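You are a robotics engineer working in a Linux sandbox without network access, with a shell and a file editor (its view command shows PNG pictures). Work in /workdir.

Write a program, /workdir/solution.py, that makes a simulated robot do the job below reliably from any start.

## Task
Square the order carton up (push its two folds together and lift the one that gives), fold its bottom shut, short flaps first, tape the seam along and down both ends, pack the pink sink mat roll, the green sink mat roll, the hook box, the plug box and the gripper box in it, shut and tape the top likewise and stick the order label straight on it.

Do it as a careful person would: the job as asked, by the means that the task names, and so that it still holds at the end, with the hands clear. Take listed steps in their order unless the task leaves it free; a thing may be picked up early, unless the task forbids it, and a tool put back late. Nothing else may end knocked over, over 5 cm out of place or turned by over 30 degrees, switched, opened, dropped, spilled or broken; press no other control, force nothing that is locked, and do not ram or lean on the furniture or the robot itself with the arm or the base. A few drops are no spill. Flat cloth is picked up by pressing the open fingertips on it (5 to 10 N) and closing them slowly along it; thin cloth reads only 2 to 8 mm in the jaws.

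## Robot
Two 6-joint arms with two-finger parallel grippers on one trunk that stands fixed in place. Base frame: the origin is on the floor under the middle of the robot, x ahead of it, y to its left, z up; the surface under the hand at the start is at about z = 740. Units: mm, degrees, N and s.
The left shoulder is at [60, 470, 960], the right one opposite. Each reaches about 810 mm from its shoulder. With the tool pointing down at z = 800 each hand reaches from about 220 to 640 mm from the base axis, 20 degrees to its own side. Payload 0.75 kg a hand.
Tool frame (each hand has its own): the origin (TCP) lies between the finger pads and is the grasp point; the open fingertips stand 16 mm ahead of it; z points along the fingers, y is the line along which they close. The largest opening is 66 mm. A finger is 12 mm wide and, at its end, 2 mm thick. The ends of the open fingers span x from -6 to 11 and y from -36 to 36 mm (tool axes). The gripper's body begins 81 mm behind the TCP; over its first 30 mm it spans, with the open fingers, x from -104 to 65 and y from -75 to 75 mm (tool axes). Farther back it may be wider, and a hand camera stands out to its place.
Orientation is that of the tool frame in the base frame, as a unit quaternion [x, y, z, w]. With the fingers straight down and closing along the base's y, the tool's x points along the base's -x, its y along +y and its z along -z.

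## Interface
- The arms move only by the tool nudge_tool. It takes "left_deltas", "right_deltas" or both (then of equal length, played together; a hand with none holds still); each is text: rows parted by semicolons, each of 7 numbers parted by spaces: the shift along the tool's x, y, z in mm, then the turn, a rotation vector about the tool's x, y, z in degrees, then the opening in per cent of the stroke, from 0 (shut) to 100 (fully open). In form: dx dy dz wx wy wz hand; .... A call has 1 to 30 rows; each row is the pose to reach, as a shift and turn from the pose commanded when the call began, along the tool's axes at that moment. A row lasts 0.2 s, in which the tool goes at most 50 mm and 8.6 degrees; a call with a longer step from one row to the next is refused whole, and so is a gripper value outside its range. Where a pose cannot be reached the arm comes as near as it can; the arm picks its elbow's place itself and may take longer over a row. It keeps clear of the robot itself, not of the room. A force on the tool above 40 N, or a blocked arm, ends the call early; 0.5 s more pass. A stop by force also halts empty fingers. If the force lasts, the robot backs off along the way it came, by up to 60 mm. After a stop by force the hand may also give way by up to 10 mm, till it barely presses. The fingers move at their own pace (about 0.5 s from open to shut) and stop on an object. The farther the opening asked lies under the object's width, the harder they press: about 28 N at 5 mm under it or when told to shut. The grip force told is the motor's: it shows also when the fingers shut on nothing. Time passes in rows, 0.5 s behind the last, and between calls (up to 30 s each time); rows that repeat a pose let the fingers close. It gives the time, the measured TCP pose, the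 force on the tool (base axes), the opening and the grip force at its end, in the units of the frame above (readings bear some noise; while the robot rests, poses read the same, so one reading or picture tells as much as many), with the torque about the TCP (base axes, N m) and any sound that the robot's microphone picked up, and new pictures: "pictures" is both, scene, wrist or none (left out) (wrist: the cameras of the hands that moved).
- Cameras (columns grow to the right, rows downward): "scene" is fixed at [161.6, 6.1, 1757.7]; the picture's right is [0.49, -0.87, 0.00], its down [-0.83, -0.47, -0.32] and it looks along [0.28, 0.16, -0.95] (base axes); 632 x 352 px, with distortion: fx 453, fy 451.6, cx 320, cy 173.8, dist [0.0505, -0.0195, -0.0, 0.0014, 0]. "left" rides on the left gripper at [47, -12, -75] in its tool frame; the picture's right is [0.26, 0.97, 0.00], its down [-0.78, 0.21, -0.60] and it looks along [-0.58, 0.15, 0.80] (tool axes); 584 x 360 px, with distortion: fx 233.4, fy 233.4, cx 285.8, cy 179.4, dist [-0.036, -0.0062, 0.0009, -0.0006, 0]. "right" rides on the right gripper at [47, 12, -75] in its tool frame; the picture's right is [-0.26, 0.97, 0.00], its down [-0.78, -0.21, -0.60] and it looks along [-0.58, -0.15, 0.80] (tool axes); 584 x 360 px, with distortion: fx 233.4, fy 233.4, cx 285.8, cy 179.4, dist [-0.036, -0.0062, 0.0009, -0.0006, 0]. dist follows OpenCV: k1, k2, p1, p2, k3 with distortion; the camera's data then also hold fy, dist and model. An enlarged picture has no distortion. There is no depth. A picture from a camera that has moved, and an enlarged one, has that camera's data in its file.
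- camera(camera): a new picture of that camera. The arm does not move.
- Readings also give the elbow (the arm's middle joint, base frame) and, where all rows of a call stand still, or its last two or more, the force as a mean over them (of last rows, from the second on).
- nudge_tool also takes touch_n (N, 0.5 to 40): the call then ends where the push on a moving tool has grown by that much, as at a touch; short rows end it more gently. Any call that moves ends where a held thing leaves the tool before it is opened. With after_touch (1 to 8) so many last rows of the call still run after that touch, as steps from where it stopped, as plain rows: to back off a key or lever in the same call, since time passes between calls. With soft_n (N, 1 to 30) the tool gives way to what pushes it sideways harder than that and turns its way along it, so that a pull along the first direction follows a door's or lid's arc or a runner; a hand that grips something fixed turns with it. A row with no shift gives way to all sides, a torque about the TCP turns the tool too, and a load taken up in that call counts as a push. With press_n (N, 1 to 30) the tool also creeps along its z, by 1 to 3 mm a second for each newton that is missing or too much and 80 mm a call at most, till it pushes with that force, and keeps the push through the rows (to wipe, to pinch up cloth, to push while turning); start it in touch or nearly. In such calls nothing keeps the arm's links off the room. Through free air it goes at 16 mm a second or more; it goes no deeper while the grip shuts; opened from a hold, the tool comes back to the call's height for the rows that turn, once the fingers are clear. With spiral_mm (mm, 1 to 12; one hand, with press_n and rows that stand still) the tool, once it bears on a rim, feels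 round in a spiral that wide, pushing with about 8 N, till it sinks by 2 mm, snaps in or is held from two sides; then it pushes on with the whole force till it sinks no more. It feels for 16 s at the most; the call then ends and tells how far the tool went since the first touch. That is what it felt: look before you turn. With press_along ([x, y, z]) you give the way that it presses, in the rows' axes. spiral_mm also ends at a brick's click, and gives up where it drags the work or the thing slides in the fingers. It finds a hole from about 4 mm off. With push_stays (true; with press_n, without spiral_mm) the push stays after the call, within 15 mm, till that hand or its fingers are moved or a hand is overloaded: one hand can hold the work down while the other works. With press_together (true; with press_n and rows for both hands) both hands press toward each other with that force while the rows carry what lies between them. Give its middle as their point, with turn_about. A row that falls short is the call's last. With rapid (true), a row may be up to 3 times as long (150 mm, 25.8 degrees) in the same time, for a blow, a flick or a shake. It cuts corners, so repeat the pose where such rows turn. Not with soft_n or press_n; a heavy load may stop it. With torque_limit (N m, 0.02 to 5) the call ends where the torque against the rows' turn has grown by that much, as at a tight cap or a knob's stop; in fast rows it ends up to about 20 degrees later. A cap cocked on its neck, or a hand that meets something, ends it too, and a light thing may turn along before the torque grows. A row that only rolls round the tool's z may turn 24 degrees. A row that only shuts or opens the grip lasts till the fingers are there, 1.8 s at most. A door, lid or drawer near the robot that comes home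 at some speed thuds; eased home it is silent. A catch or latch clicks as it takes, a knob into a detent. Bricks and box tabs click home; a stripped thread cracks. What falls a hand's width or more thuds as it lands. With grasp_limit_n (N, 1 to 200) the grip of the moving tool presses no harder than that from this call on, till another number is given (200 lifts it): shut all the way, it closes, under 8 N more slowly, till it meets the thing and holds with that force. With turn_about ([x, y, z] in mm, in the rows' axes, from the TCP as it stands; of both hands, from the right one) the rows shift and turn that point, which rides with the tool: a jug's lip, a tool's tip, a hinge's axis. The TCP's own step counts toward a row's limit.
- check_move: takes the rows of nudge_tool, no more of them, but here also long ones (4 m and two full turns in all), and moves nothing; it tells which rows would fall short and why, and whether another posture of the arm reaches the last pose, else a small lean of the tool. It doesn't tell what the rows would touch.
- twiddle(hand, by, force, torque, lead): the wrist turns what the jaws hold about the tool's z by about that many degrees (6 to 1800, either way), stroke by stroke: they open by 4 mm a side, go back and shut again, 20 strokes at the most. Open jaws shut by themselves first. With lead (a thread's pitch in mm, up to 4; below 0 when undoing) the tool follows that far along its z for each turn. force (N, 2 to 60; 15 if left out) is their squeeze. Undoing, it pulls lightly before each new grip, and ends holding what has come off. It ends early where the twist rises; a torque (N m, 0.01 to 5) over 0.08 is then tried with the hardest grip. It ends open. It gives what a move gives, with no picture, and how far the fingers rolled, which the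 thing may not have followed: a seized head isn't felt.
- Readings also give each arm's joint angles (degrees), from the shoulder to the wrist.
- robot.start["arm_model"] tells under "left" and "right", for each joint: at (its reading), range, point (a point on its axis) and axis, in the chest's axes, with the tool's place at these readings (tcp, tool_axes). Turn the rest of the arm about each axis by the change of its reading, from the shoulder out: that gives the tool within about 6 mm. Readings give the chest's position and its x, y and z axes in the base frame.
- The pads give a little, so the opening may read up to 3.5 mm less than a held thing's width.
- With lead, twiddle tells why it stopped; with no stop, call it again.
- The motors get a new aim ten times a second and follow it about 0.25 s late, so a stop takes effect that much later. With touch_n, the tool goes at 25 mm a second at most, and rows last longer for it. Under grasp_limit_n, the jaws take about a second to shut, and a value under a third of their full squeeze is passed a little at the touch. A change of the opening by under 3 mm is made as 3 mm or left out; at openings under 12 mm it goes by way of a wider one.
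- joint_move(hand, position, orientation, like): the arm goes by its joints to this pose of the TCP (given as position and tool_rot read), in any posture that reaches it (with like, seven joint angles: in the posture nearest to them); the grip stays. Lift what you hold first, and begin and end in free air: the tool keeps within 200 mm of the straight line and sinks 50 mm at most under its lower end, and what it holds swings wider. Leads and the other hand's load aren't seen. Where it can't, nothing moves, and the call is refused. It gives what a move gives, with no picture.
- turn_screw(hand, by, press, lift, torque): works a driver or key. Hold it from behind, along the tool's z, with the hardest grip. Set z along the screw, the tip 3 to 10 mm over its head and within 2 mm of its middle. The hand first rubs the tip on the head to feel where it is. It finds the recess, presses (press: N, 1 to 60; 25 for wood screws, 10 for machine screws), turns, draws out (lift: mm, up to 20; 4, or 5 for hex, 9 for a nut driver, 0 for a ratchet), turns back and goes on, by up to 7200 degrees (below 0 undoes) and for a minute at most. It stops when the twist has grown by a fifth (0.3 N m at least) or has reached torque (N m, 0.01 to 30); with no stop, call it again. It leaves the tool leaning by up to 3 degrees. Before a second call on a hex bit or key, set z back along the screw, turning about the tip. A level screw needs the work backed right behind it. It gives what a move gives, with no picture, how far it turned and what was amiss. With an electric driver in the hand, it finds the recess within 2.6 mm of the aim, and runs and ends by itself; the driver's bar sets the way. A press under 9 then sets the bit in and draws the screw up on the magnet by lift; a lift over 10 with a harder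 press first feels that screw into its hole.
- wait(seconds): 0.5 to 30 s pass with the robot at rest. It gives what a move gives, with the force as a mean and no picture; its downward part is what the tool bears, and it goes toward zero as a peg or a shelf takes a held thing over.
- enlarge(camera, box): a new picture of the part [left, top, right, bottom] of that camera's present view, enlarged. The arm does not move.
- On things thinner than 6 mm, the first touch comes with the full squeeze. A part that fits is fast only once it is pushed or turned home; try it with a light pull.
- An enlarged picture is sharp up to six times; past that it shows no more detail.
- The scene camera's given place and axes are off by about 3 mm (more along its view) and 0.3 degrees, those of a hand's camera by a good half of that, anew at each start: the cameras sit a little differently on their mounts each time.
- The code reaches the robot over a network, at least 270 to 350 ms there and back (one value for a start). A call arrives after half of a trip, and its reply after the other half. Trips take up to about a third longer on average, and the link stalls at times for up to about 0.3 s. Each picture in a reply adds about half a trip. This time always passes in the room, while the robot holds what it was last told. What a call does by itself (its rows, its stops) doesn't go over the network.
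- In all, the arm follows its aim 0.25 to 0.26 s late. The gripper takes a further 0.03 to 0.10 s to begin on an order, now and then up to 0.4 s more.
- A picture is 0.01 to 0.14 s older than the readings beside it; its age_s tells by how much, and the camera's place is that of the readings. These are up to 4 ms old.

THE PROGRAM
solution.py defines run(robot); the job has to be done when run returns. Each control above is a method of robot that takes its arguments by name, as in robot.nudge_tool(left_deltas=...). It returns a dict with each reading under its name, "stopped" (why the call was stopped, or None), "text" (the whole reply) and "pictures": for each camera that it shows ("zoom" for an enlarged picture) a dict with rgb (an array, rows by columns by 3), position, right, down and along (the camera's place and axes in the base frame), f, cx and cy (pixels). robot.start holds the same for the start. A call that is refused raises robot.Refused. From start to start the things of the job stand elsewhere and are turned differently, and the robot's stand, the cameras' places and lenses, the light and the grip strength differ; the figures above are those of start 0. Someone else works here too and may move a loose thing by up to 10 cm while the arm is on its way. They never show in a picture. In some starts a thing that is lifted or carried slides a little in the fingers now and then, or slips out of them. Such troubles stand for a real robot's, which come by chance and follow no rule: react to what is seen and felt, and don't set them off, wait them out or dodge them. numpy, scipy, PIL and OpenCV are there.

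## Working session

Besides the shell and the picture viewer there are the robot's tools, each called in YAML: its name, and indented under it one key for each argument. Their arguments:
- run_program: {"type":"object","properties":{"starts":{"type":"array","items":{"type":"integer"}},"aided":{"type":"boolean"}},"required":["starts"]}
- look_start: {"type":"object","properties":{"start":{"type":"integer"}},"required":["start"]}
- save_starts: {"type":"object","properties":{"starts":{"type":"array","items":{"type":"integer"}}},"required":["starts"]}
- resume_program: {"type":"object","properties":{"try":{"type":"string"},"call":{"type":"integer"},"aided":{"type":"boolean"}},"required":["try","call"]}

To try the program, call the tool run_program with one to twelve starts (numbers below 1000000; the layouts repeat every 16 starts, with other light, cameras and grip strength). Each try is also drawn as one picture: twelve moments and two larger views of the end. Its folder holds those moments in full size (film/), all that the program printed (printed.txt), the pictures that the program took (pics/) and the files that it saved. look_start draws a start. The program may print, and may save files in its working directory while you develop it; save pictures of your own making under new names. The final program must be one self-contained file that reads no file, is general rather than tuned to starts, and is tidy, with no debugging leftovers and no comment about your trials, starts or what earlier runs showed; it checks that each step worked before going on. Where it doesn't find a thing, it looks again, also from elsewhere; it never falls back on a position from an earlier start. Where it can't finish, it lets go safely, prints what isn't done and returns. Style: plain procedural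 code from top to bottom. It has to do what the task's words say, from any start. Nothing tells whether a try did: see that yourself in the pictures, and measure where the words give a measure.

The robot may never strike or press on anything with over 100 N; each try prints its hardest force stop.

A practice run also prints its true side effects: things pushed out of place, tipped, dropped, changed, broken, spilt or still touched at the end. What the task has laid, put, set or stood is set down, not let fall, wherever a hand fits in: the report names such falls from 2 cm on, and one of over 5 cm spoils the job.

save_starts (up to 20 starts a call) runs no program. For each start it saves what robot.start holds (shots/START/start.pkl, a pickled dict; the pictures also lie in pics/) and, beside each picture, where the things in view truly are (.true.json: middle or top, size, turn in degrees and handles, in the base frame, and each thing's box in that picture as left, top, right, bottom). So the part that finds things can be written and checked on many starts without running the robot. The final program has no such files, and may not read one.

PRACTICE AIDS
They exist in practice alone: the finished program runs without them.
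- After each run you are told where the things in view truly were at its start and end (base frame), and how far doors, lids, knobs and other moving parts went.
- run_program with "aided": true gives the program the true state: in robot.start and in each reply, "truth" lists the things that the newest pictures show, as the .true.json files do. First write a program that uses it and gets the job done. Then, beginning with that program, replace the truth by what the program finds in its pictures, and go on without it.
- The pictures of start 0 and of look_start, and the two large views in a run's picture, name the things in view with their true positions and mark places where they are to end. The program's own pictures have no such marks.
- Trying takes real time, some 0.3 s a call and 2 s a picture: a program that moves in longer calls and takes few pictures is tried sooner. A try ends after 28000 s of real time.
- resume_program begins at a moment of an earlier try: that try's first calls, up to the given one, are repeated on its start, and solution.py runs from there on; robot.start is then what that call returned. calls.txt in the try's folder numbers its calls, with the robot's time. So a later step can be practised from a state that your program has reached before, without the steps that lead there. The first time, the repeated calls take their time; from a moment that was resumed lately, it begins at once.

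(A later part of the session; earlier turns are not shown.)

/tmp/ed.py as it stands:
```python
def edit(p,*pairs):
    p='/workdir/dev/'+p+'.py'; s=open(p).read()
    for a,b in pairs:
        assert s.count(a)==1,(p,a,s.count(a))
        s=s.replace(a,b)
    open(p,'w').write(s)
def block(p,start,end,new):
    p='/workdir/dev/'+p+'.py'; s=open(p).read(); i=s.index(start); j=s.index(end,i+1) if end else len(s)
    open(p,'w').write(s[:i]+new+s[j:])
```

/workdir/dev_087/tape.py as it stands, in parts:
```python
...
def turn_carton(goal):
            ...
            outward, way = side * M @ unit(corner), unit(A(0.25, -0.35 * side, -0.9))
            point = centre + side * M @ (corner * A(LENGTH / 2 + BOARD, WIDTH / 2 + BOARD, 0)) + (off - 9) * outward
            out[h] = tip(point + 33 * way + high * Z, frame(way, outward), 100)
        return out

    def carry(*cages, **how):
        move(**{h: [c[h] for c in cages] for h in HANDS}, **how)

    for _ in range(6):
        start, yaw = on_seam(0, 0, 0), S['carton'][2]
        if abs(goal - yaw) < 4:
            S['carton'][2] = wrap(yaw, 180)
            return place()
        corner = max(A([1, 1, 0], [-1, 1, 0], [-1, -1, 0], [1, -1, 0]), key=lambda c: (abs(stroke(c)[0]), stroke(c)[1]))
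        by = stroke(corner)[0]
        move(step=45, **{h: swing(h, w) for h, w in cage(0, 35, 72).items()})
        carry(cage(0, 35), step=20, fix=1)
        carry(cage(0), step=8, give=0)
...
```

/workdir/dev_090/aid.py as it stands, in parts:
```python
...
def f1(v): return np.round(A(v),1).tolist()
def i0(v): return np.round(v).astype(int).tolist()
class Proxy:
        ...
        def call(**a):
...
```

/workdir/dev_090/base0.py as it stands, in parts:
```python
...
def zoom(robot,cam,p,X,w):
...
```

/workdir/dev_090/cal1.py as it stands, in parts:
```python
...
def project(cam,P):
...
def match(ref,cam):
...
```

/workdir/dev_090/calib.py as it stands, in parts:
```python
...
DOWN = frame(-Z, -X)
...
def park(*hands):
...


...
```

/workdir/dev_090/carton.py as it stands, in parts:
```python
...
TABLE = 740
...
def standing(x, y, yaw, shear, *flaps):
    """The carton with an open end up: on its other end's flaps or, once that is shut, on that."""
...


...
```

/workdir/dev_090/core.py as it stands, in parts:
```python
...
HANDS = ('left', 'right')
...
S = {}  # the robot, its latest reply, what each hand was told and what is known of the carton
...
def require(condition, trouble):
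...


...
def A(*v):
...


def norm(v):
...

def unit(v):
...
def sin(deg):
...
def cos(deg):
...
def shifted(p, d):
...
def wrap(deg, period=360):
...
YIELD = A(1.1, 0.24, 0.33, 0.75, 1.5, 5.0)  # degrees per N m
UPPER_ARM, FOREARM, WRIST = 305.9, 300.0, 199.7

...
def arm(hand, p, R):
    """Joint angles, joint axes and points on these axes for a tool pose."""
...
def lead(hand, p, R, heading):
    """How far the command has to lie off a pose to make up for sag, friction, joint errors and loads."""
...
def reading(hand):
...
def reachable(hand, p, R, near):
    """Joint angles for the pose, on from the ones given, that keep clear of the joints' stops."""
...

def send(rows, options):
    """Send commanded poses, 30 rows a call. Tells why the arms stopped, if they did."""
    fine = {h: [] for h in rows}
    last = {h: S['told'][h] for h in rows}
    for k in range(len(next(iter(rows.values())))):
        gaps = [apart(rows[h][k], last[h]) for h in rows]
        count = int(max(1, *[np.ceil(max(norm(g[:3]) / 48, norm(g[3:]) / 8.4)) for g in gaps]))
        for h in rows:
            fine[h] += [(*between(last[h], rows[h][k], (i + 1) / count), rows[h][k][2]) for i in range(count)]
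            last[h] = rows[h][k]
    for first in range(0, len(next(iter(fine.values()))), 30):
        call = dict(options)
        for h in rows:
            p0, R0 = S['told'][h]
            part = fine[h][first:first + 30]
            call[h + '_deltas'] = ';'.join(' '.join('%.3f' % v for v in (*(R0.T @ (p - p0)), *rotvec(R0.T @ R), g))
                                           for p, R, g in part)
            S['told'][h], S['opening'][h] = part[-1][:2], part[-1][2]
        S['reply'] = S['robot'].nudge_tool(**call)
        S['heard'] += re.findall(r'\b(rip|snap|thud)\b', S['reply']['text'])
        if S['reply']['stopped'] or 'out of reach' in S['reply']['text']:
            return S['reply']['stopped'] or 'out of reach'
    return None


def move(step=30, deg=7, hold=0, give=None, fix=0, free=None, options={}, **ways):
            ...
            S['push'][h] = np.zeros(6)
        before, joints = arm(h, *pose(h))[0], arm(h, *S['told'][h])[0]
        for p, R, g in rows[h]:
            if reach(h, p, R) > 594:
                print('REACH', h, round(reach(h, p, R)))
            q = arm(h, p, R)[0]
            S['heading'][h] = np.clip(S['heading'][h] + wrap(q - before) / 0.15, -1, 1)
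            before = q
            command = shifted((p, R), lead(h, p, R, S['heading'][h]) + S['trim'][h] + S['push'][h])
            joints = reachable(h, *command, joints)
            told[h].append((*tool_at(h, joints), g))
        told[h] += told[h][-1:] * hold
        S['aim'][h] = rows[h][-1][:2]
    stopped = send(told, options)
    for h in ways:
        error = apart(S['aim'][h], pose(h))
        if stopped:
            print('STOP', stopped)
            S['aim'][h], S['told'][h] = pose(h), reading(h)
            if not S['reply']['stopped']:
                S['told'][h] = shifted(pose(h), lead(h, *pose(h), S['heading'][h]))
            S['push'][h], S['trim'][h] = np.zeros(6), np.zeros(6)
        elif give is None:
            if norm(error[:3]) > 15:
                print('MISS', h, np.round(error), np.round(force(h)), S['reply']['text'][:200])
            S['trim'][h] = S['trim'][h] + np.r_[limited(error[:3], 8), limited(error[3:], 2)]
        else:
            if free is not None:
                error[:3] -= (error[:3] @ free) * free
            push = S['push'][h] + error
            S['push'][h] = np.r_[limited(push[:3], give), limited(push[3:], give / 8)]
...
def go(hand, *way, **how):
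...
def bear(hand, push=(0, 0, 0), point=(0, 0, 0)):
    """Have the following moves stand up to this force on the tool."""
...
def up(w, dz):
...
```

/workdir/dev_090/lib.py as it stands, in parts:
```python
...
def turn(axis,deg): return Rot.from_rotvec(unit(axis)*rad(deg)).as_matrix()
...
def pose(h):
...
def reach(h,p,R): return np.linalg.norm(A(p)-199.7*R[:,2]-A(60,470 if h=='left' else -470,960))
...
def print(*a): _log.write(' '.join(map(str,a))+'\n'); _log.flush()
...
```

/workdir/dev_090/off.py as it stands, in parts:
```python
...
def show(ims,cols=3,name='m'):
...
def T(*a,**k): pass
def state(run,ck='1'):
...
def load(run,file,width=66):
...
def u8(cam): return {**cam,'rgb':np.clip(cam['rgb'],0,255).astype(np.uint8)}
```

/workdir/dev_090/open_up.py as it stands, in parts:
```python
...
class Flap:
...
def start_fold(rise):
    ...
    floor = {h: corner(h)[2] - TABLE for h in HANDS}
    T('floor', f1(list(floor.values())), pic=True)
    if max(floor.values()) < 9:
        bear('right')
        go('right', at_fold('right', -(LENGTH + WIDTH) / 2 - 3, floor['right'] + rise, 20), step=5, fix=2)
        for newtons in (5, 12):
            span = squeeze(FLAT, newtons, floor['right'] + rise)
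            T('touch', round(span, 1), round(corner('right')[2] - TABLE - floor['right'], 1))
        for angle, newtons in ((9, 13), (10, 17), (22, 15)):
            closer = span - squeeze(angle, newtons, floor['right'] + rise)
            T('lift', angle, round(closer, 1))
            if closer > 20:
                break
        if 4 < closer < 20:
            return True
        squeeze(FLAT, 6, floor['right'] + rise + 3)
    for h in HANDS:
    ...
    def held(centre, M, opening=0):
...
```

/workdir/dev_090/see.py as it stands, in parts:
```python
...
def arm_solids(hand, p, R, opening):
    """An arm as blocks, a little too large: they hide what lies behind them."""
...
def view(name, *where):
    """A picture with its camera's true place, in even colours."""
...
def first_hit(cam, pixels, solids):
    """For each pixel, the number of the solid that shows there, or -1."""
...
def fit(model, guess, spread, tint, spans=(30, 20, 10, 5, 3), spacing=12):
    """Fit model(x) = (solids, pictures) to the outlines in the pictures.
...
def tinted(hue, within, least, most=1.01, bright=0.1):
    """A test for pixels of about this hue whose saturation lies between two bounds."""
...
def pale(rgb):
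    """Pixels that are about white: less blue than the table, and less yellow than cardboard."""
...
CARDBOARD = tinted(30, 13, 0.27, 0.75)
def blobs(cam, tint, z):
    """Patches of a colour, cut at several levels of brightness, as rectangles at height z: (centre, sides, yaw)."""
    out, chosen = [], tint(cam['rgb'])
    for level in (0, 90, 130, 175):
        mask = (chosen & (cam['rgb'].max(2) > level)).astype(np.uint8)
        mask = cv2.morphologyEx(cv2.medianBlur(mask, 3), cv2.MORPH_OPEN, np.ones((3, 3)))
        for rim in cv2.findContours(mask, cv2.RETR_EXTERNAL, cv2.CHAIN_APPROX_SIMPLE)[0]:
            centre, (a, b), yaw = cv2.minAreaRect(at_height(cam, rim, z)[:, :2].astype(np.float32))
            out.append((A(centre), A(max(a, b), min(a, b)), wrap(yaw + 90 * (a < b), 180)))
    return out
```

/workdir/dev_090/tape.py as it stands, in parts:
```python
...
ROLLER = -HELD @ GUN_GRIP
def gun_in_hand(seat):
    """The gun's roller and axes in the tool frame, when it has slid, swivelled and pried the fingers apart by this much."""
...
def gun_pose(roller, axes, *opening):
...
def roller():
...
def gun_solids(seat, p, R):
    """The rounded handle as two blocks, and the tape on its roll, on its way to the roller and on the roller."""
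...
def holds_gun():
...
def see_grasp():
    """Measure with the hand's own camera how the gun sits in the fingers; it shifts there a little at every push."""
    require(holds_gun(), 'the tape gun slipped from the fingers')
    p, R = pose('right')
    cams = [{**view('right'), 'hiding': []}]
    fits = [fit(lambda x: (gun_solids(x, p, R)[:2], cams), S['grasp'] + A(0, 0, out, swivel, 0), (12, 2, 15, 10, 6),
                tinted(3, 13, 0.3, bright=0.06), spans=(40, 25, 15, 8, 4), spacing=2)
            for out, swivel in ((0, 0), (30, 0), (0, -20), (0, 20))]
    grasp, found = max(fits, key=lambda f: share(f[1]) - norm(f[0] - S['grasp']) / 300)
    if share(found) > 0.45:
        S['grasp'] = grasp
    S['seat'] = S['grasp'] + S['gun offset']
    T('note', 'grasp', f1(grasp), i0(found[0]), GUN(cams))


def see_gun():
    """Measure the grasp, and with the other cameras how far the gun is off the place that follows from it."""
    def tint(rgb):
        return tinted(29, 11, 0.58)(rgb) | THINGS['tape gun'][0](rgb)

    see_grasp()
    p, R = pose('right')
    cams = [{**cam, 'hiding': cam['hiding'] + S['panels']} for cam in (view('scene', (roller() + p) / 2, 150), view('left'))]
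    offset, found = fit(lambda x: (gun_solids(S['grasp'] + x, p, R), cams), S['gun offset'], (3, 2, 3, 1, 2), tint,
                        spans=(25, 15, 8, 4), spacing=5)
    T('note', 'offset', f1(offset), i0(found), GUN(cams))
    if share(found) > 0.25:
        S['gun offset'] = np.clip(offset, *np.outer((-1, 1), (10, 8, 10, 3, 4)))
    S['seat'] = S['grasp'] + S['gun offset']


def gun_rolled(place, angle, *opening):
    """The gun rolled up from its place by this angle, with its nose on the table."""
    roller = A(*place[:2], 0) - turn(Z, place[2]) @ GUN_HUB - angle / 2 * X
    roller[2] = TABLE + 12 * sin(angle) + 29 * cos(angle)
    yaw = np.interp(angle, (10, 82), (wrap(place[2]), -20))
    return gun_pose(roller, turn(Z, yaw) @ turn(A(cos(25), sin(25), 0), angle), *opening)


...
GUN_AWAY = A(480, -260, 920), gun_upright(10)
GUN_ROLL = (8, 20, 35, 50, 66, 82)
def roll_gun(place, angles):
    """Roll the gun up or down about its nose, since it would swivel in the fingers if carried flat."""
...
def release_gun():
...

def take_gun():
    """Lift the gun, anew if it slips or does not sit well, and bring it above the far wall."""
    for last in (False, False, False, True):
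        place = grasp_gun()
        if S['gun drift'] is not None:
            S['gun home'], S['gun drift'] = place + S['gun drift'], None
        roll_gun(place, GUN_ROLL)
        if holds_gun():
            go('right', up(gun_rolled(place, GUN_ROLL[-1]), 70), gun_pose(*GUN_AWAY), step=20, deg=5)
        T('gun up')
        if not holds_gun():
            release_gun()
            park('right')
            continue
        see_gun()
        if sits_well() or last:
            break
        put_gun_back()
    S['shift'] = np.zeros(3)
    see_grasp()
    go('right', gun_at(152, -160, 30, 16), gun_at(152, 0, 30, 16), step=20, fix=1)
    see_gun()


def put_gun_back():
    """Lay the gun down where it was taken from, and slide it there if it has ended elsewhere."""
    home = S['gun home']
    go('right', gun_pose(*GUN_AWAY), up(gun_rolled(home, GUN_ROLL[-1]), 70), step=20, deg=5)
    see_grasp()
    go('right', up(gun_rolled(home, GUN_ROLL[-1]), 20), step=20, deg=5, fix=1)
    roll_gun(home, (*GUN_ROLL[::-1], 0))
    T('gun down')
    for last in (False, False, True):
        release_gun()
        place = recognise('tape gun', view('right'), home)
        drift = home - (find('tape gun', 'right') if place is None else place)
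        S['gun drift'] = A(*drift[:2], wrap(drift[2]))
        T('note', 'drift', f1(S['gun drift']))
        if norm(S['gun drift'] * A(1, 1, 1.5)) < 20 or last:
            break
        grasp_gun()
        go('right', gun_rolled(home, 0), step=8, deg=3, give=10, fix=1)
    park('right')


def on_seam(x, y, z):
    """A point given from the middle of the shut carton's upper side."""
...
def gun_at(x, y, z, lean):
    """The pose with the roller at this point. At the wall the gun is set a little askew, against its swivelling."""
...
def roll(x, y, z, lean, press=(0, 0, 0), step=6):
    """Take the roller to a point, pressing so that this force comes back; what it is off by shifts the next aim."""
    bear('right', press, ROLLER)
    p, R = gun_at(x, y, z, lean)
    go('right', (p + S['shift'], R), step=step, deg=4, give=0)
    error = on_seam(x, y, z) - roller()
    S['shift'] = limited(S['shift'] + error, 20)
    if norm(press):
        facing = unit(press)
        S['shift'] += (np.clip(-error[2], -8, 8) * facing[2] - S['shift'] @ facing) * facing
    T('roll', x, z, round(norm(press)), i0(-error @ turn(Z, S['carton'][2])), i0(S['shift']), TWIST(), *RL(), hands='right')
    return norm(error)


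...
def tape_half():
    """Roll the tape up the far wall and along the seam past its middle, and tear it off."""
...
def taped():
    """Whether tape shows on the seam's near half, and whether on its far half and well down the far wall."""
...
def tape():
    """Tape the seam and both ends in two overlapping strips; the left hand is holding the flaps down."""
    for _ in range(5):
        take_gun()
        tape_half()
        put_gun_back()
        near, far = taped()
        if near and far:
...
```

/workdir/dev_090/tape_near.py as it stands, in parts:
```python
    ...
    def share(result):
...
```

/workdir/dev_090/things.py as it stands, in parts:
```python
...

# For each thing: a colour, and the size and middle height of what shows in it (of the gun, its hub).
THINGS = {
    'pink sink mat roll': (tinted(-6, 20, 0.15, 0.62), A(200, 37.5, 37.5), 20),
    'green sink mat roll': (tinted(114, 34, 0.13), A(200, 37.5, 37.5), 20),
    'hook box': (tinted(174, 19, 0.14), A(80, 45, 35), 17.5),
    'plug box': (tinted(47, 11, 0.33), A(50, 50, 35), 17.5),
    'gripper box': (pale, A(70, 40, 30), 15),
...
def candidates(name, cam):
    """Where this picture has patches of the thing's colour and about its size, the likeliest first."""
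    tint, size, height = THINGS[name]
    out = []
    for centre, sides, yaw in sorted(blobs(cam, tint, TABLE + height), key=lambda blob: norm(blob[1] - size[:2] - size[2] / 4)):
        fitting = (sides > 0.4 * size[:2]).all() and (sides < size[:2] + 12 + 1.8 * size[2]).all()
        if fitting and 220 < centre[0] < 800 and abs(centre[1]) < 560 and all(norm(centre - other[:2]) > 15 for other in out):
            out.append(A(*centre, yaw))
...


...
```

```bash
cd /workdir && grep -n -B5 -A4 "limit at" runs/090_start16/log.txt | sed 's/||.*//' | cut -c1-170; grep -n -B5 -A4 "STOP" runs/090_start50/log.txt | sed 's/||.*//' | cut -c1-170; cat /tmp/reg.py; cat /tmp/r3.py
```

```text
634-gun roll 35 t=1866 |r p[393,-401,824] m[2,-1,3] u[0,0,0] F[3,0,-4] w20 
635-gun roll 20 t=1867 |r p[395,-409,795] m[3,-1,3] u[0,0,0] F[3,0,-4] w20 
636-gun roll 8 t=1869 |r p[398,-418,767] m[2,0,2] u[0,0,0] F[0,0,-1] w20 
637-gun roll 0 t=1870 |r p[400,-417,756] m[0,2,8] u[0,0,0] F[-7,-1,29] w20 
638-gun down t=1870 |l p[242,447,1113] m[-8,2,-7] u[0,0,0] F[2,0,0] w66 |r p[400,-417,756] m[0,2,8] u[0,0,0] F[-7,-1,29] w20 
639:   >> stopped in row 1 (right hand): the force on the tool passed its limit at 46 N (the readings are from after the stop); the commanded pose is now the measured one
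640-recognise tape gun right [497.1,-387.2,2.0] 50.0 54.0 
641-note drift [-6.2,-6.2,1.6]
642-MISS right [ -0.  16. -13.   0.  -0.   2.] [ 0. -0. -3.] time_s: 1876.5
643-left_position: [249.9,441.0,1112.9]
512-gun roll 50 t=1238 |r p[387,-359,843] m[2,-2,-1] u[0,0,0] F[-1,0,-6] w18 
513-gun roll 35 t=1239 |r p[387,-360,820] m[2,0,-1] u[0,0,0] F[3,0,-4] w18 
514-gun roll 20 t=1241 |r p[389,-371,793] m[4,-1,1] u[0,0,0] F[1,-1,0] w18 
515-gun roll 8 t=1242 |r p[392,-381,766] m[2,0,-1] u[0,0,0] F[0,0,0] w18 
516-   >> stopped in row 2 (right hand): the force on the tool passed its limit at 49 N (the readings are from after the stop); the commanded pose is now the measured one
517:STOP stopped in row 2 (right hand): the force on the tool passed its limit at 49 N (the readings are from after the stop); the commanded pose is now the measured one
518-gun roll 0 t=1244 |r p[393,-380,757] m[0,0,0] u[0,0,0] F[-1,0,6] w18 
519-gun down t=1244 |l p[243,447,1112] m[-7,2,-9] u[0,0,0] F[0,1,1] w66 |r p[393,-380,757] m[0,0,0] u[0,0,0] F[-1,0,6] w18 
520-recognise tape gun right [491.1,-350.0,362.9] 59.0 66.0 
521-note drift [1.4,5.0,2.1]
exec(open('/workdir/dev/off.py').read())
RUNS=sorted(os.path.basename(d) for d in glob.glob('/workdir/runs/087_*'))
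def raw(run,file):
    keep=S['errors'],S.get('gains'); S['errors']={'scene':np.zeros(6),'left':np.zeros(12),'right':np.zeros(12)}; S['gains']={k:np.ones(3) for k in S['errors']}
    cam=load(run,file); S['errors'],S['gains']=keep; return cam
def survey_of(run):
    fs=[os.path.basename(f)[:-4] for f in sorted(glob.glob(f'/workdir/runs/{run}/pics/*.png'))]
    return [raw(run,f) for f in fs if not f.startswith('000')][:14]
def gains_of(run):
    sh=survey_of(run); return {n:colour_gains([c for c in sh if c['name']==n]) for n in ('scene','left','right')}
def regain(cam,old,new): return {**cam,'rgb':(cam['rgb']/old[cam['name']]*new[cam['name']]).astype(np.float32)}
exec(open('/tmp/reg.py').read())
ims=[]; cnt={}
for s in range(56):
    d=pickle.load(open(f'/workdir/shots/{s}/start.pkl','rb')); S['reply']=d
    c=d['pictures']['scene']; cam={**c,'name':'scene','hiding':robot_solids(),**{k:A(c[k]) for k in ('position','right','down','along')}}
    cam['rgb']=(cam['rgb']*colour_gains([cam])).astype(np.float32)
    tr=json.load(open(f'/workdir/shots/{s}/pics/000_scene.true.json')); tr=tr if isinstance(tr,list) else tr['things']
    rolls=sorted([o for o in tr if o['name']=='sink mat roll'],key=lambda o:o['centre'][1])
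    for name in THINGS:
        if 'roll' in name: tt=rolls
        else: tt=[o for o in tr if o['name'].endswith(name)]
        if not tt or (len(tt)<2 and 'roll' in name): continue
        if 'roll' in name: tt=[tt[name[0]=='g']]
        o=tt[0]; P=A(o['centre'])
        if name=='tape gun':
            u=unit(P-A(o['handles'][0])); P=P+turn(Z,-11.5)@u*36+turn(Z,78.5)@u*9; P[2]=796
        sol=shape(name,*P[:2],o['yaw'] if name!='label' else o['yaw']+90)[:6]
        px=project(cam,placed(sol,*edge_points(sol,10)[:2]))
        vis=(in_picture(cam,px)&(first_hit(cam,px,cam['hiding'])<0)).mean()
        if vis<0.85: continue
        cs=candidates(name,cam); e=[norm(c[:2]-P[:2]) for c in cs]
        ok=bool(e) and min(e)<22
        k=cnt.setdefault(name,[0,0,0]); k[0]+=1; k[1]+=ok; k[2]+=ok and e[0]<22
        if not ok:
            print(s,name,np.round(e))
            im=u8(cam)['rgb']; im[~THINGS[name][0](cam['rgb'])]//=2; m=np.clip(project(cam,P).astype(int),(75,45),(632-75,352-45))
            im=cv2.resize(im[m[1]-45:m[1]+45,m[0]-75:m[0]+75],None,fx=2.5,fy=2.5); cv2.putText(im,f'{s} {name}',(3,15),0,.5,(255,255,0)); ims.append(im)
print(cnt)
if ims: show(ims[:20],4)
```

```bash
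cd /workdir && cat dev/off.py | head -50; cat > /tmp/q1.py <<'P'
exec(open('/tmp/reg.py').read())
run='090_start22'
state(run,'plug')
fs=[os.path.basename(f)[:-4] for f in sorted(glob.glob(f'/workdir/runs/{run}/pics/*zoom.png'),key=lambda f:int(os.path.basename(f).split('_')[0]))]
seen=pickle.load(open(f'/workdir/runs/{run}/seen.pkl','rb'))
print(len(fs),fs[-40:])
P
python3 /tmp/q1.py; awk '$2>1078 && $2<1086' runs/090_start22/calls.txt
```

```text
import pickle,sys,os,glob,json,time
os.chdir('/tmp')
for f in ('core','see','carton'): exec(compile(open(f'/workdir/dev/{f}.py').read(),f,'exec'))
np.set_printoptions(precision=2,suppress=True,linewidth=200)
S['shoulder']={h:A(60,470*SIDE[h],960) for h in HANDS}
S['errors']={'scene':np.zeros(6),'left':np.zeros(12),'right':np.zeros(12)}
def fake(**p):
    r=S.setdefault('reply',{})
    for h,v in p.items(): r.update({h+'_position':v[0],h+'_tool_rot':Rotation.from_matrix(v[1]).as_quat(),h+'_gripper_width':66})
def draw(cam,solids,sc=1,col=(0,255,0),im=None):
    if im is None: im=cv2.resize(cam['rgb'],None,fx=sc,fy=sc,interpolation=cv2.INTER_CUBIC)
    for u in outline(cam,solids,edge_points(solids,8))[1]: cv2.circle(im,tuple(int(v) for v in ((u+.5)*sc-.5)*16),12,col,-1,cv2.LINE_AA,4)
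    return im
def show(ims,cols=3,name='m'):
    H=max(i.shape[0] for i in ims); W=max(i.shape[1] for i in ims); out=np.zeros((H*-(-len(ims)//cols),W*cols,3),np.uint8)
    for k,i in enumerate(ims): out[k//cols*H:k//cols*H+i.shape[0],k%cols*W:k%cols*W+i.shape[1]]=i
    cv2.imwrite(f'/workdir/pics/{name}.png',out[...,::-1])
for f in ('calib','things','open_up','close','tape','pack','label'): exec(compile(open(f'/workdir/dev/{f}.py').read(),f,'exec'))
def T(*a,**k): pass
def state(run,ck='1'):
    S.update(pickle.load(open(f'/workdir/runs/{run}/ck_{ck}.pkl','rb')))
def load(run,file,width=66):
    j=json.load(open(f'/workdir/runs/{run}/pics/{file}.json')); name=file.split('_')[1].replace('zoom','scene')
    cam={**j,'name':name,'rgb':cv2.imread(f'/workdir/runs/{run}/pics/{file}.png')[...,::-1],**{k:A(j[k]) for k in ('position','right','down','along')}}
    fake(**{h:(A(250,470*SIDE[h]-25,1120),DOWN) for h in HANDS})
    if name in HANDS:
        s=SIDE[name]; M=A([unit([0.26*s,0.97,0]),unit([-.78,.21*s,-.6]),unit([-.58,.15*s,.8])])
        R=Rotation.from_matrix(A([cam['right'],cam['down'],cam['along']]).T@M).as_matrix(); p=cam['position']-R@A(47,-12*s,-75)
        fake(**{name:(p,R)}); S['reply'][name+'_gripper_width']=width; cam.update(tool=(p,R),sway=sway(name,p,R))
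    cam['hiding']=robot_solids(); cam=righted(cam,S['errors'])
    return {**cam,'rgb':(cam['rgb']*S['gains'][name]).astype(np.float32)}
def u8(cam): return {**cam,'rgb':np.clip(cam['rgb'],0,255).astype(np.uint8)}
123 ['603_zoom', '605_zoom', '606_zoom', '617_zoom', '625_zoom', '634_zoom', '636_zoom', '637_zoom', '649_zoom', '657_zoom', '666_zoom', '668_zoom', '669_zoom', '670_zoom', '674_zoom', '679_zoom', '684_zoom', '690_zoom', '691_zoom', '692_zoom', '697_zoom', '701_zoom', '707_zoom', '713_zoom', '714_zoom', '715_zoom', '716_zoom', '720_zoom', '724_zoom', '729_zoom', '735_zoom', '736_zoom', '738_zoom', '739_zoom', '743_zoom', '747_zoom', '752_zoom', '758_zoom', '759_zoom', '762_zoom']
611 1081.8 s nudge_tool
612 1082.1 s enlarge
613 1083.8 s wait
614 1084.1 s enlarge
615 1084.6 s enlarge
616 1085.2 s enlarge
```

```bash
cd /workdir && cat > /tmp/q1.py <<'P'
exec(open('/tmp/reg.py').read())
run='090_start22'
state(run,'plug')
cam=load(run,'668_zoom')
for c in sorted(blobs(cam,pale,TABLE+15),key=lambda b:norm(b[0]-A(530,-230)))[:8]: print(c)
print(candidates('gripper box',cam))
a=u8(cam)['rgb']; b=a.copy(); b[~pale(cam['rgb'])]//=3
px=project(cam,A(530,-230,770)); print(px, cam['rgb'][int(px[1])-3:int(px[1])+3,int(px[0])-3:int(px[0])+3].reshape(-1,3).max(0))
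show([cv2.resize(i,None,fx=1.3,fy=1.3) for i in (a,b)],2)
P
python3 /tmp/q1.py
```

```text
(array([ 556.5 , -223.39]), array([682.7 , 627.93]), -65.86273765563965)
(array([ 556.5 , -223.39]), array([682.7 , 627.93]), -65.86273574829102)
(array([ 556.5, -223.4]), array([682.67, 627.93]), -65.86273765563965)
(array([ 556.88, -224.24]), array([680.83, 627.93]), -65.86273765563965)
(array([ 477.8 , -201.61]), array([183.93, 125.98]), 1.2226932048797607)
(array([ 593.42, -228.19]), array([7.92, 6.97]), 16.753583908081055)
(array([ 593.42, -228.19]), array([7.92, 6.97]), 16.753583908081055)
(array([ 593.42, -228.19]), array([7.92, 6.97]), 16.753583908081055)
[array([ 388.71, -364.24,   25.11]), array([626.4 , 348.45, -88.72]), array([613.21, 341.26, -65.86]), array([235.35, 432.49,  78.88])]
[475.52 169.98] [408.   393.21 360.52]
```

View /workdir/pics/m.png

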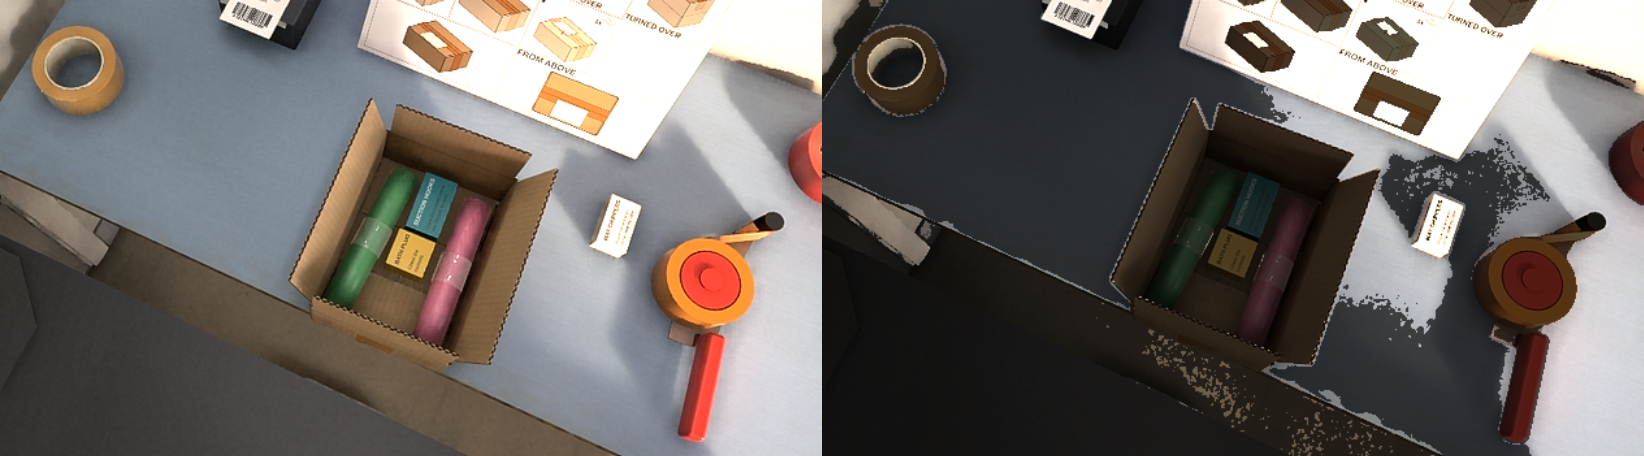

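```bash
cd /workdir && cat > /tmp/q2.py <<'P'
import re,glob,numpy as np
rows=[]
for f in glob.glob('/workdir/runs/090_*/log.txt'):
    for l in open(f):
        m=re.match(r'note grasp \[(.*?)\] \[(\d+),(\d+)\] handle\[(.*?)\] centre\[(.*?)\]',l)
        if m:
            g=np.array(eval(m[1])); h=np.array(eval(m[4])); c=np.array(eval(m[5]))
            rows.append((int(m[2])/(int(m[3])+20),int(m[2])/max(1,int(m[3])),*g,*h,*c))
r=np.array(rows); print(len(r))
# regress centre/handle on the grasp
X=np.c_[r[:,2:7],np.ones(len(r))]; Yv=r[:,7:]; good=r[:,1]>.9
B=np.linalg.lstsq(X[good],Yv[good],rcond=None)[0]; e=np.linalg.norm(X@B-Yv,axis=1)
for lo,hi in ((0,.5),(.5,.6),(.6,.7),(.7,.75),(.75,.8),(.8,.85),(.85,.9),(.9,1.01)):
    k=(r[:,1]>=lo)&(r[:,1]<hi)
    if k.any(): print(lo,hi,k.sum(),np.percentile(e[k],[50,90,100]).round(1),(e[k]>10).sum())
np.set_printoptions(precision=1,suppress=True,linewidth=200)
print(np.c_[r[e>10][:,1:7],e[e>10]][:30])
P
python3 /tmp/q2.py
```

```text
551
0.7 0.75 4 [ 9.9 23.2 27.3] 2
0.75 0.8 13 [ 9.9 12.1 12.7] 6
0.8 0.85 47 [ 7.3 11.6 15. ] 14
0.85 0.9 125 [ 5.  10.4 13.6] 15
0.9 1.01 362 [ 4.4  9.5 12.6] 26
[[  0.9 -17.9  -2.9   5.2  27.    3.1  12.6]
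 [  1.   -6.2  -0.1  20.8   0.3   0.8  11.6]
 [  0.7   3.5   1.9  -2.9  -5.1  -4.4  27.3]
 [  0.9  -4.5   0.7   0.    5.6  -0.5  10.8]
 [  0.9  -4.8   1.   -0.2   5.   -0.6  10.4]
 [  0.9  -5.7   1.   -0.4   6.   -0.8  10.1]
 [  0.9  -5.5   0.9  -0.4   6.2  -0.6  10.5]
 [  0.9  -5.8   1.2  -1.4   6.7  -0.3  10.1]
 [  0.9  -4.1   2.    0.9   7.2   1.1  13.1]
 [  0.9  -3.7   2.2   0.9   7.6   1.   11.7]
 [  0.9  -3.9   1.8   0.4   7.1   1.   11.5]
 [  0.9  -5.    1.6   0.6   7.6   1.2  12.4]
 [  1.   -9.8   1.6   0.3  10.   -0.1  11.4]
 [  1.  -11.1   1.8  -0.3  11.2  -0.3  10.8]
 [  0.9  -9.1   1.8  -1.1  10.7  -0.6  10. ]
 [  0.8  -9.1   1.3  -0.2  11.    0.3  13.6]
 [  0.8  -1.9   2.4   1.    7.    1.2  11.2]
 [  0.8  -1.2   2.8   1.1   6.6   1.   10.3]
 [  0.7   3.    3.4  -3.    0.6  -3.1  13.8]
 [  1.   -7.2   1.    0.2   8.9  -0.2  10.3]
 [  0.9  -7.9   1.3   0.4   9.1  -0.3  10.4]
 [  0.9 -12.1   0.6   0.2  11.5  -0.2  11.8]
 [  0.9  -9.    1.   -1.1  10.1  -0.7  10.3]
 [  0.8  -8.3   0.5  -0.6  11.4   0.7  13.7]
 [  0.9  -3.3   2.2   1.5   8.8   1.6  13.1]
 [  0.9  -2.7   2.5   1.7   8.8   1.5  12.5]
 [  0.9  -2.9   1.9   0.3   7.1   0.9  10.3]
 [  0.9  -8.1   1.1   0.4  11.6   0.5  12.4]
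 [  0.9  -4.7   2.    1.3   9.5   1.3  12.7]
 [  0.9  -4.6   2.6   2.1   9.7   1.2  12.3]]
```

```bash
cd /workdir; for r in runs/07* runs/08*; do grep -H "^lift 22" $r/log.txt 2>/dev/null | sed 's/ t=.*||/ /; s/ in\[.*//; s/runs.//; s/.log.txt//' ; done | awk '{printf "%s %s %s; ", $1,$3,$4}' | cut -c1-1500
```

```text
076_start0:lift 6.6 sh=22; 076_start10:lift 6.8 sh=21; 076_start11:lift 6.2 sh=22; 076_start5:lift 5.9 sh=22; 082_start0:lift 7.0 sh=23; 082_start10:lift 7.0 sh=23; 082_start11:lift 6.4 sh=22; 082_start5:lift 7.1 sh=23; 083_start0:lift 7.3 sh=23; 083_start10:lift 6.9 sh=23; 083_start11:lift 5.8 sh=22; 083_start5:lift 6.4 sh=21; 087_start18:lift 6.4 sh=22; 087_start19:lift 6.8 sh=22; 087_start20:lift 7.3 sh=22; 087_start22:lift 6.3 sh=23; 087_start23:lift 7.8 sh=23; 087_start24:lift 7.0 sh=22; 087_start25:lift 6.6 sh=22; 087_start26:lift 6.5 sh=22; 087_start27:lift 5.6 sh=21; 087_start29:lift 7.2 sh=23; 
```

```bash
cd /workdir && cat > /tmp/q3.py <<'P'
exec(open('/tmp/reg.py').read())
from multiprocessing import Pool
def one(run):
    out=[]
    if not os.path.exists(f'/workdir/runs/{run}/gun.pkl'): return out
    for k,(cams,(p,R),tr,seat,panels) in enumerate(pickle.load(open(f'/workdir/runs/{run}/gun.pkl','rb'))):
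        if len(cams)<2 or 'inside' not in tr: continue
        c=(panels[0][0]+panels[3][0])/2; e=unit(panels[3][0]-panels[0][0]); yaw=np.degrees(np.arctan2(e[1],e[0]))
        t=panels[3][1][:,0]; shear=wrap(np.degrees(np.arctan2(t[1],t[0]))-yaw)
        S['upright']=c[2]<830
        gun=gun_solids(seat,p,R); rl=p+R@gun_in_hand(seat)[0]
        if rl[1]<-120: continue
        cams=[{**cam,'rgb':cam['rgb'].astype(np.float32),'hiding':cam['hiding'][:-12]+gun} for cam in cams]
        g=A(c[0],c[1],yaw)
        x,found=fit(lambda x:(standing(*x,shear,*[90]*4),cams),g,(12,8,3),CARDBOARD,spans=(40,25,15,8,4),spacing=8)
        T0=A(*tr['inside']['top'][:2],wrap(tr['inside']['yaw'],180))
        out.append((run[4:],k,g-T0,x-T0,found.ravel(),share(found)))
    return out
runs=sorted(os.path.basename(d) for d in glob.glob('/workdir/runs/090_*'))
res=sum(Pool(2).map(one,runs),[])
a=A([r[2] for r in res]); b=A([r[3] for r in res]); sh=A([r[5] for r in res])
print(len(res)); ok=abs(a[:,0])<8
print('before',a[ok].mean(0),a[ok].std(0),'after',b[ok].mean(0),b[ok].std(0),'max',abs(b[ok]).max(0),'share',np.percentile(sh,[0,5,25,50,100]))
for r in res:
    if abs(r[2][0])>=8 or abs(r[3][:2]).max()>7 : print(*r[:5],round(r[5],2))
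P
time python3 /tmp/q3.py | tail -40
```

```text
252
before [-0.19 -1.39 76.07] [ 2.65  2.83 88.75] after [-1.01 -0.23 76.04] [ 4.22  2.55 88.86] max [ 13.63   6.1  181.52] share [0.19 0.31 0.51 0.58 0.74]
start16 4 [-8.02 -3.71  0.58] [-13.66   0.24   0.92] [ 0.  0. 13. 24.] 0.3
start16 6 [-8.02 -3.71  0.58] [-15.11   0.12   1.13] [ 0.  0. 12. 17.] 0.32
start16 9 [-8.02 -3.71  0.58] [-15.1    0.27   1.28] [ 0.  0. 11. 17.] 0.3
start16 12 [-8.02 -3.71  0.58] [-15.15   0.23   1.01] [ 0.  0. 11. 16.] 0.31
start16 15 [-8.02 -3.71  0.58] [-6.69  1.27  0.77] [ 2.  2.  6. 18.] 0.2
start16 23 [ -3.59   0.66 180.14] [-10.78  -2.59 179.94] [ 0.  0. 14. 21.] 0.34
start16 26 [ -3.59   0.66 180.14] [-11.33  -2.26 179.97] [ 0.  0. 13. 20.] 0.32
start16 29 [ -3.59   0.66 180.14] [-11.11  -2.41 179.98] [ 0.  0. 12. 19.] 0.31
start16 32 [ -3.59   0.66 180.14] [-10.97  -2.24 180.11] [ 0.  0. 12. 18.] 0.32
start16 41 [-6.19  1.4  -0.26] [-11.45   3.86  -0.82] [ 0.  1. 15. 19.] 0.38
start16 43 [-6.19  1.4  -0.26] [-11.84   3.99  -0.17] [ 0.  0. 11. 15.] 0.31
start16 46 [-6.19  1.4  -0.26] [-13.25   4.16   0.18] [ 0.  0. 11. 15.] 0.31
start16 49 [-5.19  1.4  -0.26] [-13.63   4.6    0.26] [ 0.  0. 10. 14.] 0.29
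start16 58 [ -4.03   0.24 179.41] [-11.57  -1.76 179.91] [ 0.  3. 20. 21.] 0.45
start16 60 [ -4.03   0.24 179.41] [-11.25  -1.87 179.7 ] [ 0.  0. 12. 13.] 0.36
start16 63 [ -4.03   0.24 179.41] [-11.19  -1.79 179.84] [ 0.  0. 11. 13.] 0.33
start16 66 [ -4.03   0.24 179.41] [-11.16  -1.83 179.81] [ 0.  0. 11. 13.] 0.33
start16 69 [ -4.03   0.24 179.41] [-11.21  -1.49 180.44] [ 0.  2. 17. 19.] 0.41
start25 38 [-4.11  1.67 -0.17] [-7.22  0.07  1.09] [32. 35. 16. 20.] 0.64
start25 40 [-4.11  1.67 -0.17] [-7.37  0.04  1.14] [32. 36. 10. 14.] 0.6
start25 55 [ -4.62   2.15 180.17] [ -7.15  -0.22 181.49] [31. 35. 18. 21.] 0.64
start25 57 [ -4.62   2.15 180.17] [ -7.5   -0.13 181.52] [34. 35. 14. 15.] 0.69
start25 60 [ -4.62   2.15 180.17] [ -7.59  -0.11 181.49] [33. 34. 14. 15.] 0.68
start25 63 [ -4.62   2.15 180.17] [ -7.11  -0.13 181.45] [33. 35. 14. 15.] 0.67
start25 66 [ -4.62   2.15 180.17] [ -7.25  -0.01 181.4 ] [33. 34. 12. 14.] 0.66
start25 69 [ -4.62   2.15 180.17] [ -7.6   -0.07 181.46] [30. 33. 13. 14.] 0.64
start25 72 [ -4.62   2.15 180.17] [ -7.09  -0.18 181.47] [33. 34. 19. 21.] 0.69
start26 66 [ 16.1   -6.23 178.66] [  3.23  -3.93 179.57] [25. 27. 13. 14.] 0.62
start26 69 [ 31.1  -10.23 177.66] [  3.53  -4.26 179.71] [22. 25. 16. 17.] 0.61
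start26 71 [ 58.1  -18.23 178.66] [ 53.75 -15.24 178.84] [ 7. 30.  8. 20.] 0.21
start26 73 [ 58.1  -18.23 178.66] [ 54.64 -15.54 178.35] [ 6. 31.  8. 20.] 0.2
start26 75 [ 58.1  -18.23 178.66] [ 53.65 -15.13 178.75] [ 6. 29.  8. 20.] 0.2
start26 77 [ 58.1  -18.23 178.66] [ 56.64 -15.81 178.85] [ 7. 35.  8. 20.] 0.2
real	0m45.373s
user	1m13.698s
sys	0m3.654s
```

```bash
cd /workdir && python3 - <<'P'
exec(open('/tmp/ed.py').read())
edit('core',
("""def send(rows, options):
    \"\"\"Send commanded poses, 30 rows a call. Tells why the arms stopped, if they did.\"\"\"
""","""def send(rows, options, restore=True):
    \"\"\"Send commanded poses, 30 rows a call. Tells why the arms stopped, if they did.

    A stop leaves both arms where they are, so an arm that was only holding on is given its command again.
    \"\"\"
"""),
("""        if S['reply']['stopped'] or 'out of reach' in S['reply']['text']:
            return S['reply']['stopped'] or 'out of reach'
    return None
""","""        stopped = S['reply']['stopped']
        if stopped:
            holding_on = {h: [(*S['told'][h], S['opening'][h])] for h in HANDS if h not in rows}
            S['told'] = {h: reading(h) for h in HANDS}
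            if holding_on and restore:
                send(holding_on, {}, restore=False)
            return stopped
        if 'out of reach' in S['reply']['text']:
            S['told'].update({h: shifted(pose(h), lead(h, *pose(h), S['heading'][h])) for h in rows})
            return 'out of reach'
    return None
"""),
("""            command = shifted((p, R), lead(h, p, R, S['heading'][h]) + S['trim'][h] + S['push'][h])
            joints = reachable(h, *command, joints)
""","""            ahead = lead(h, p, R, S['heading'][h]) + S['trim'][h] + S['push'][h]
            joints = reachable(h, *shifted((p, R), ahead * min(1, MOST_LEAD / norm(ahead[:3]))), joints)
"""),
("""            S['aim'][h], S['told'][h] = pose(h), reading(h)
            if not S['reply']['stopped']:
                S['told'][h] = shifted(pose(h), lead(h, *pose(h), S['heading'][h]))
            S['push'][h], S['trim'][h] = np.zeros(6), np.zeros(6)
""","""            S['aim'][h], S['push'][h], S['trim'][h] = pose(h), np.zeros(6), np.zeros(6)
"""),
("UPPER_ARM, FOREARM, WRIST =","MOST_LEAD = 57  # an arm that trails its command by much more counts as blocked\nUPPER_ARM, FOREARM, WRIST ="))
edit('open_up',("((9, 13), (10, 17), (22, 15))","((9, 13), (10, 15), (22, 15))"))
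edit('see',("for level in (0, 90, 130, 175):","for level in (0, 90, 130, 175, 235, 310):"))
edit('things',
("""# For each thing: a colour, and the size and middle height of what shows in it (of the gun, its hub).""","""# For each thing: a colour, and the size and middle height of what shows in it (of the gun, its hub).
# The boxes and the gun are looked for on the right, the rolls and the label on the left."""),
("""    tint, size, height = THINGS[name]
    out = []
    for centre""","""    tint, size, height = THINGS[name]
    side, out = 1 if 'roll' in name or name == 'label' else -1, []
    for centre"""),
("220 < centre[0] < 800 and abs(centre[1]) < 560 and","220 < centre[0] < 800 and -80 < side * centre[1] < 600 and"))
edit('tape',
("""    fits = [fit(lambda x: (gun_solids(x, p, R)[:2], cams), S['grasp'] + A(0, 0, out, swivel, 0), (12, 2, 15, 10, 6),
                tinted(3, 13, 0.3, bright=0.06), spans=(40, 25, 15, 8, 4), spacing=2)
            for out, swivel in ((0, 0), (30, 0), (0, -20), (0, 20))]
""","""    fits = [fit(lambda x: (gun_solids(x, p, R)[:2], cams), S['grasp'] + A(0, 0, out, swivel, 0), (12, 2, 15, 10, 6),
                tinted(3, 13, 0.3, bright=0.06), spans=(40, 25, 15, 8, 4)[first:], spacing=2)
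            for out, swivel, first in ((0, 0, 3), (0, 0, 0), (30, 0, 0), (0, -20, 0), (0, 20, 0))]
"""),
("""    \"\"\"Measure the grasp, and with the other cameras how far the gun is off the place that follows from it.\"\"\"
""","""    \"\"\"Measure the grasp and, with the other cameras, how far the gun is off it and whether the carton has slid.\"\"\"
"""),
("""    cams = [{**cam, 'hiding': cam['hiding'] + S['panels']} for cam in (view('scene', (roller() + p) / 2, 150), view('left'))]
""","""    shots = view('scene', (roller() + p) / 2, 150), view('left')
    if norm(roller() - on_seam(100, 0, 0)) < 100:
        follow_carton([{**cam, 'hiding': cam['hiding'] + gun_solids(S['seat'], p, R)} for cam in shots])
    cams = [{**cam, 'hiding': cam['hiding'] + S['panels']} for cam in shots]
"""),
("""def see_gun():
""","""def follow_carton(cams):
    \"\"\"Take up the shut carton's new place, if these pictures clearly show it elsewhere.\"\"\"
    known, rest = S['carton'][:3], S['carton'][3:]
    fits = [fit(lambda x: (standing(*x, *rest), cams), known + A(dx, 0, 0), (12, 8, 3), CARDBOARD, spans=(40, 25, 15, 8, 4), spacing=8)
            for dx in (0, -40)]
    seen, found = max(fits, key=lambda f: share(f[1]))
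    if share(found) > 0.5 and norm(seen - known) > 7:
        T('note', 'carton slid', f1(seen - known), i0(found))
        S['carton'], S['panels'] = np.r_[seen, rest], standing(*seen, *rest)


def see_gun():
"""),
("""    return gun_pose(roller, turn(Z, yaw) @ turn(A(cos(25), sin(25), 0), angle), *opening)
""","""    held = gun_pose(roller, turn(Z, yaw) @ turn(A(cos(25), sin(25), 0), angle), *opening)
    return up(held, max(0, TABLE + 17 - held[0][2]))
"""),
("""    go('right', gun_pose(*GUN_AWAY), up(gun_rolled(home, GUN_ROLL[-1]), 70), step=20, deg=5)
    see_grasp()
    go('right', up(gun_rolled(home, GUN_ROLL[-1]), 20), step=20, deg=5, fix=1)
    roll_gun(home, (*GUN_ROLL[::-1], 0))
""","""    go('right', gun_pose(*GUN_AWAY), up(gun_rolled(home, GUN_ROLL[-1]), 70), step=20, deg=5)
    if holds_gun():
        see_grasp()
        go('right', up(gun_rolled(home, GUN_ROLL[-1]), 20), step=20, deg=5, fix=1)
        roll_gun(home, (*GUN_ROLL[::-1], 0))
"""),
("""    bear('right', press, ROLLER)
    p, R = gun_at(x, y, z, lean)
""","""    require(holds_gun(), 'the tape gun slipped from the fingers')
    bear('right', press, ROLLER)
    p, R = gun_at(x, y, z, lean)
"""),
("""        take_gun()
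        tape_half()
        put_gun_back()
        near, far = taped()
""","""        try:
            take_gun()
            tape_half()
        except Trouble:
            if holds_gun():
                raise
            release_gun()
            park('right')
            continue
        put_gun_back()
        near, far = taped()
"""),
("    for _ in range(5):\n        try:","    for _ in range(6):\n        try:"))
P
python3 - <<'P'
exec(open('/tmp/reg.py').read())
for s in (16,32,39,42,50,51,53):
    d=pickle.load(open(f'/workdir/shots/{s}/start.pkl','rb')); S['lens']=d['pictures']['scene']
    lens = {**S['lens'], **{k: A(S['lens'][k]) for k in ('position', 'right', 'down', 'along')}}
    pts=np.mgrid[270:560:20,-140:141:20,840:921:80].reshape(3,-1).T; px=project(lens,pts)
    print(s,lens['position'].round())
    for h in HANDS:
        o=[]
        for out,hi in ((190,160),(300,160),(420,100),(480,0),(100,100)):
            row=[]
            for w in (30,0,-30,-60,-90,-120):
                M=turn(Z,w); p,R=S['shoulder'][h]+M@A(out,-25,hi),M@DOWN
                row.append(int(100*(first_hit(lens,px,arm_solids(h,p,R,66))>=0).mean()))
            o.append(row)
        if o[0][1]>0: print('  ',h,o)
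for out,hi in ((190,160),(300,160),(420,100),(480,0),(100,100)): print(arm('right',S['shoulder']['right']+A(out,-25,hi),DOWN)[0],reach('right',S['shoulder']['right']+A(out,-25,hi),DOWN))
P
```

```text
16 [ 215. -670. 1356.]
   right [[74, 100, 100, 0, 0, 0], [42, 45, 100, 0, 0, 0], [32, 100, 100, 0, 0, 0], [78, 100, 29, 0, 0, 0], [32, 24, 0, 0, 0, 7]]
32 [-203. -834. 2125.]
39 [  41.  492. 1623.]
42 [ -261. -1505.  2183.]
   right [[82, 82, 58, 27, 11, 24], [79, 81, 58, 27, 11, 9], [80, 69, 32, 9, 2, 0], [78, 37, 6, 0, 0, 0], [50, 41, 21, 8, 7, 44]]
50 [-525. -981. 1700.]
   right [[71, 96, 95, 91, 69, 40], [43, 45, 35, 44, 46, 38], [18, 5, 0, 0, 4, 19], [11, 0, 0, 0, 0, 0], [57, 80, 91, 95, 81, 40]]
51 [ -440. -1588.  1927.]
   right [[59, 61, 62, 82, 75, 32], [48, 56, 67, 88, 82, 29], [56, 65, 67, 76, 55, 21], [61, 52, 30, 28, 18, 4], [83, 94, 87, 74, 46, 50]]
53 [ 157. -547. 1551.]
[ -7.5  -19.07  95.46   0.   103.61  -7.5 ] 407.5648291989877
[ -4.76   1.11  78.55   0.   100.34  -4.76] 469.0512658548104
[-3.41 23.37 63.02  0.   93.61 -3.41] 516.5705082561334
[-2.98 36.98 61.59  0.   81.44 -2.98] 520.4854368759994
[-14.04 -38.58 116.93   0.   101.65 -14.04] 316.9307337573938
```

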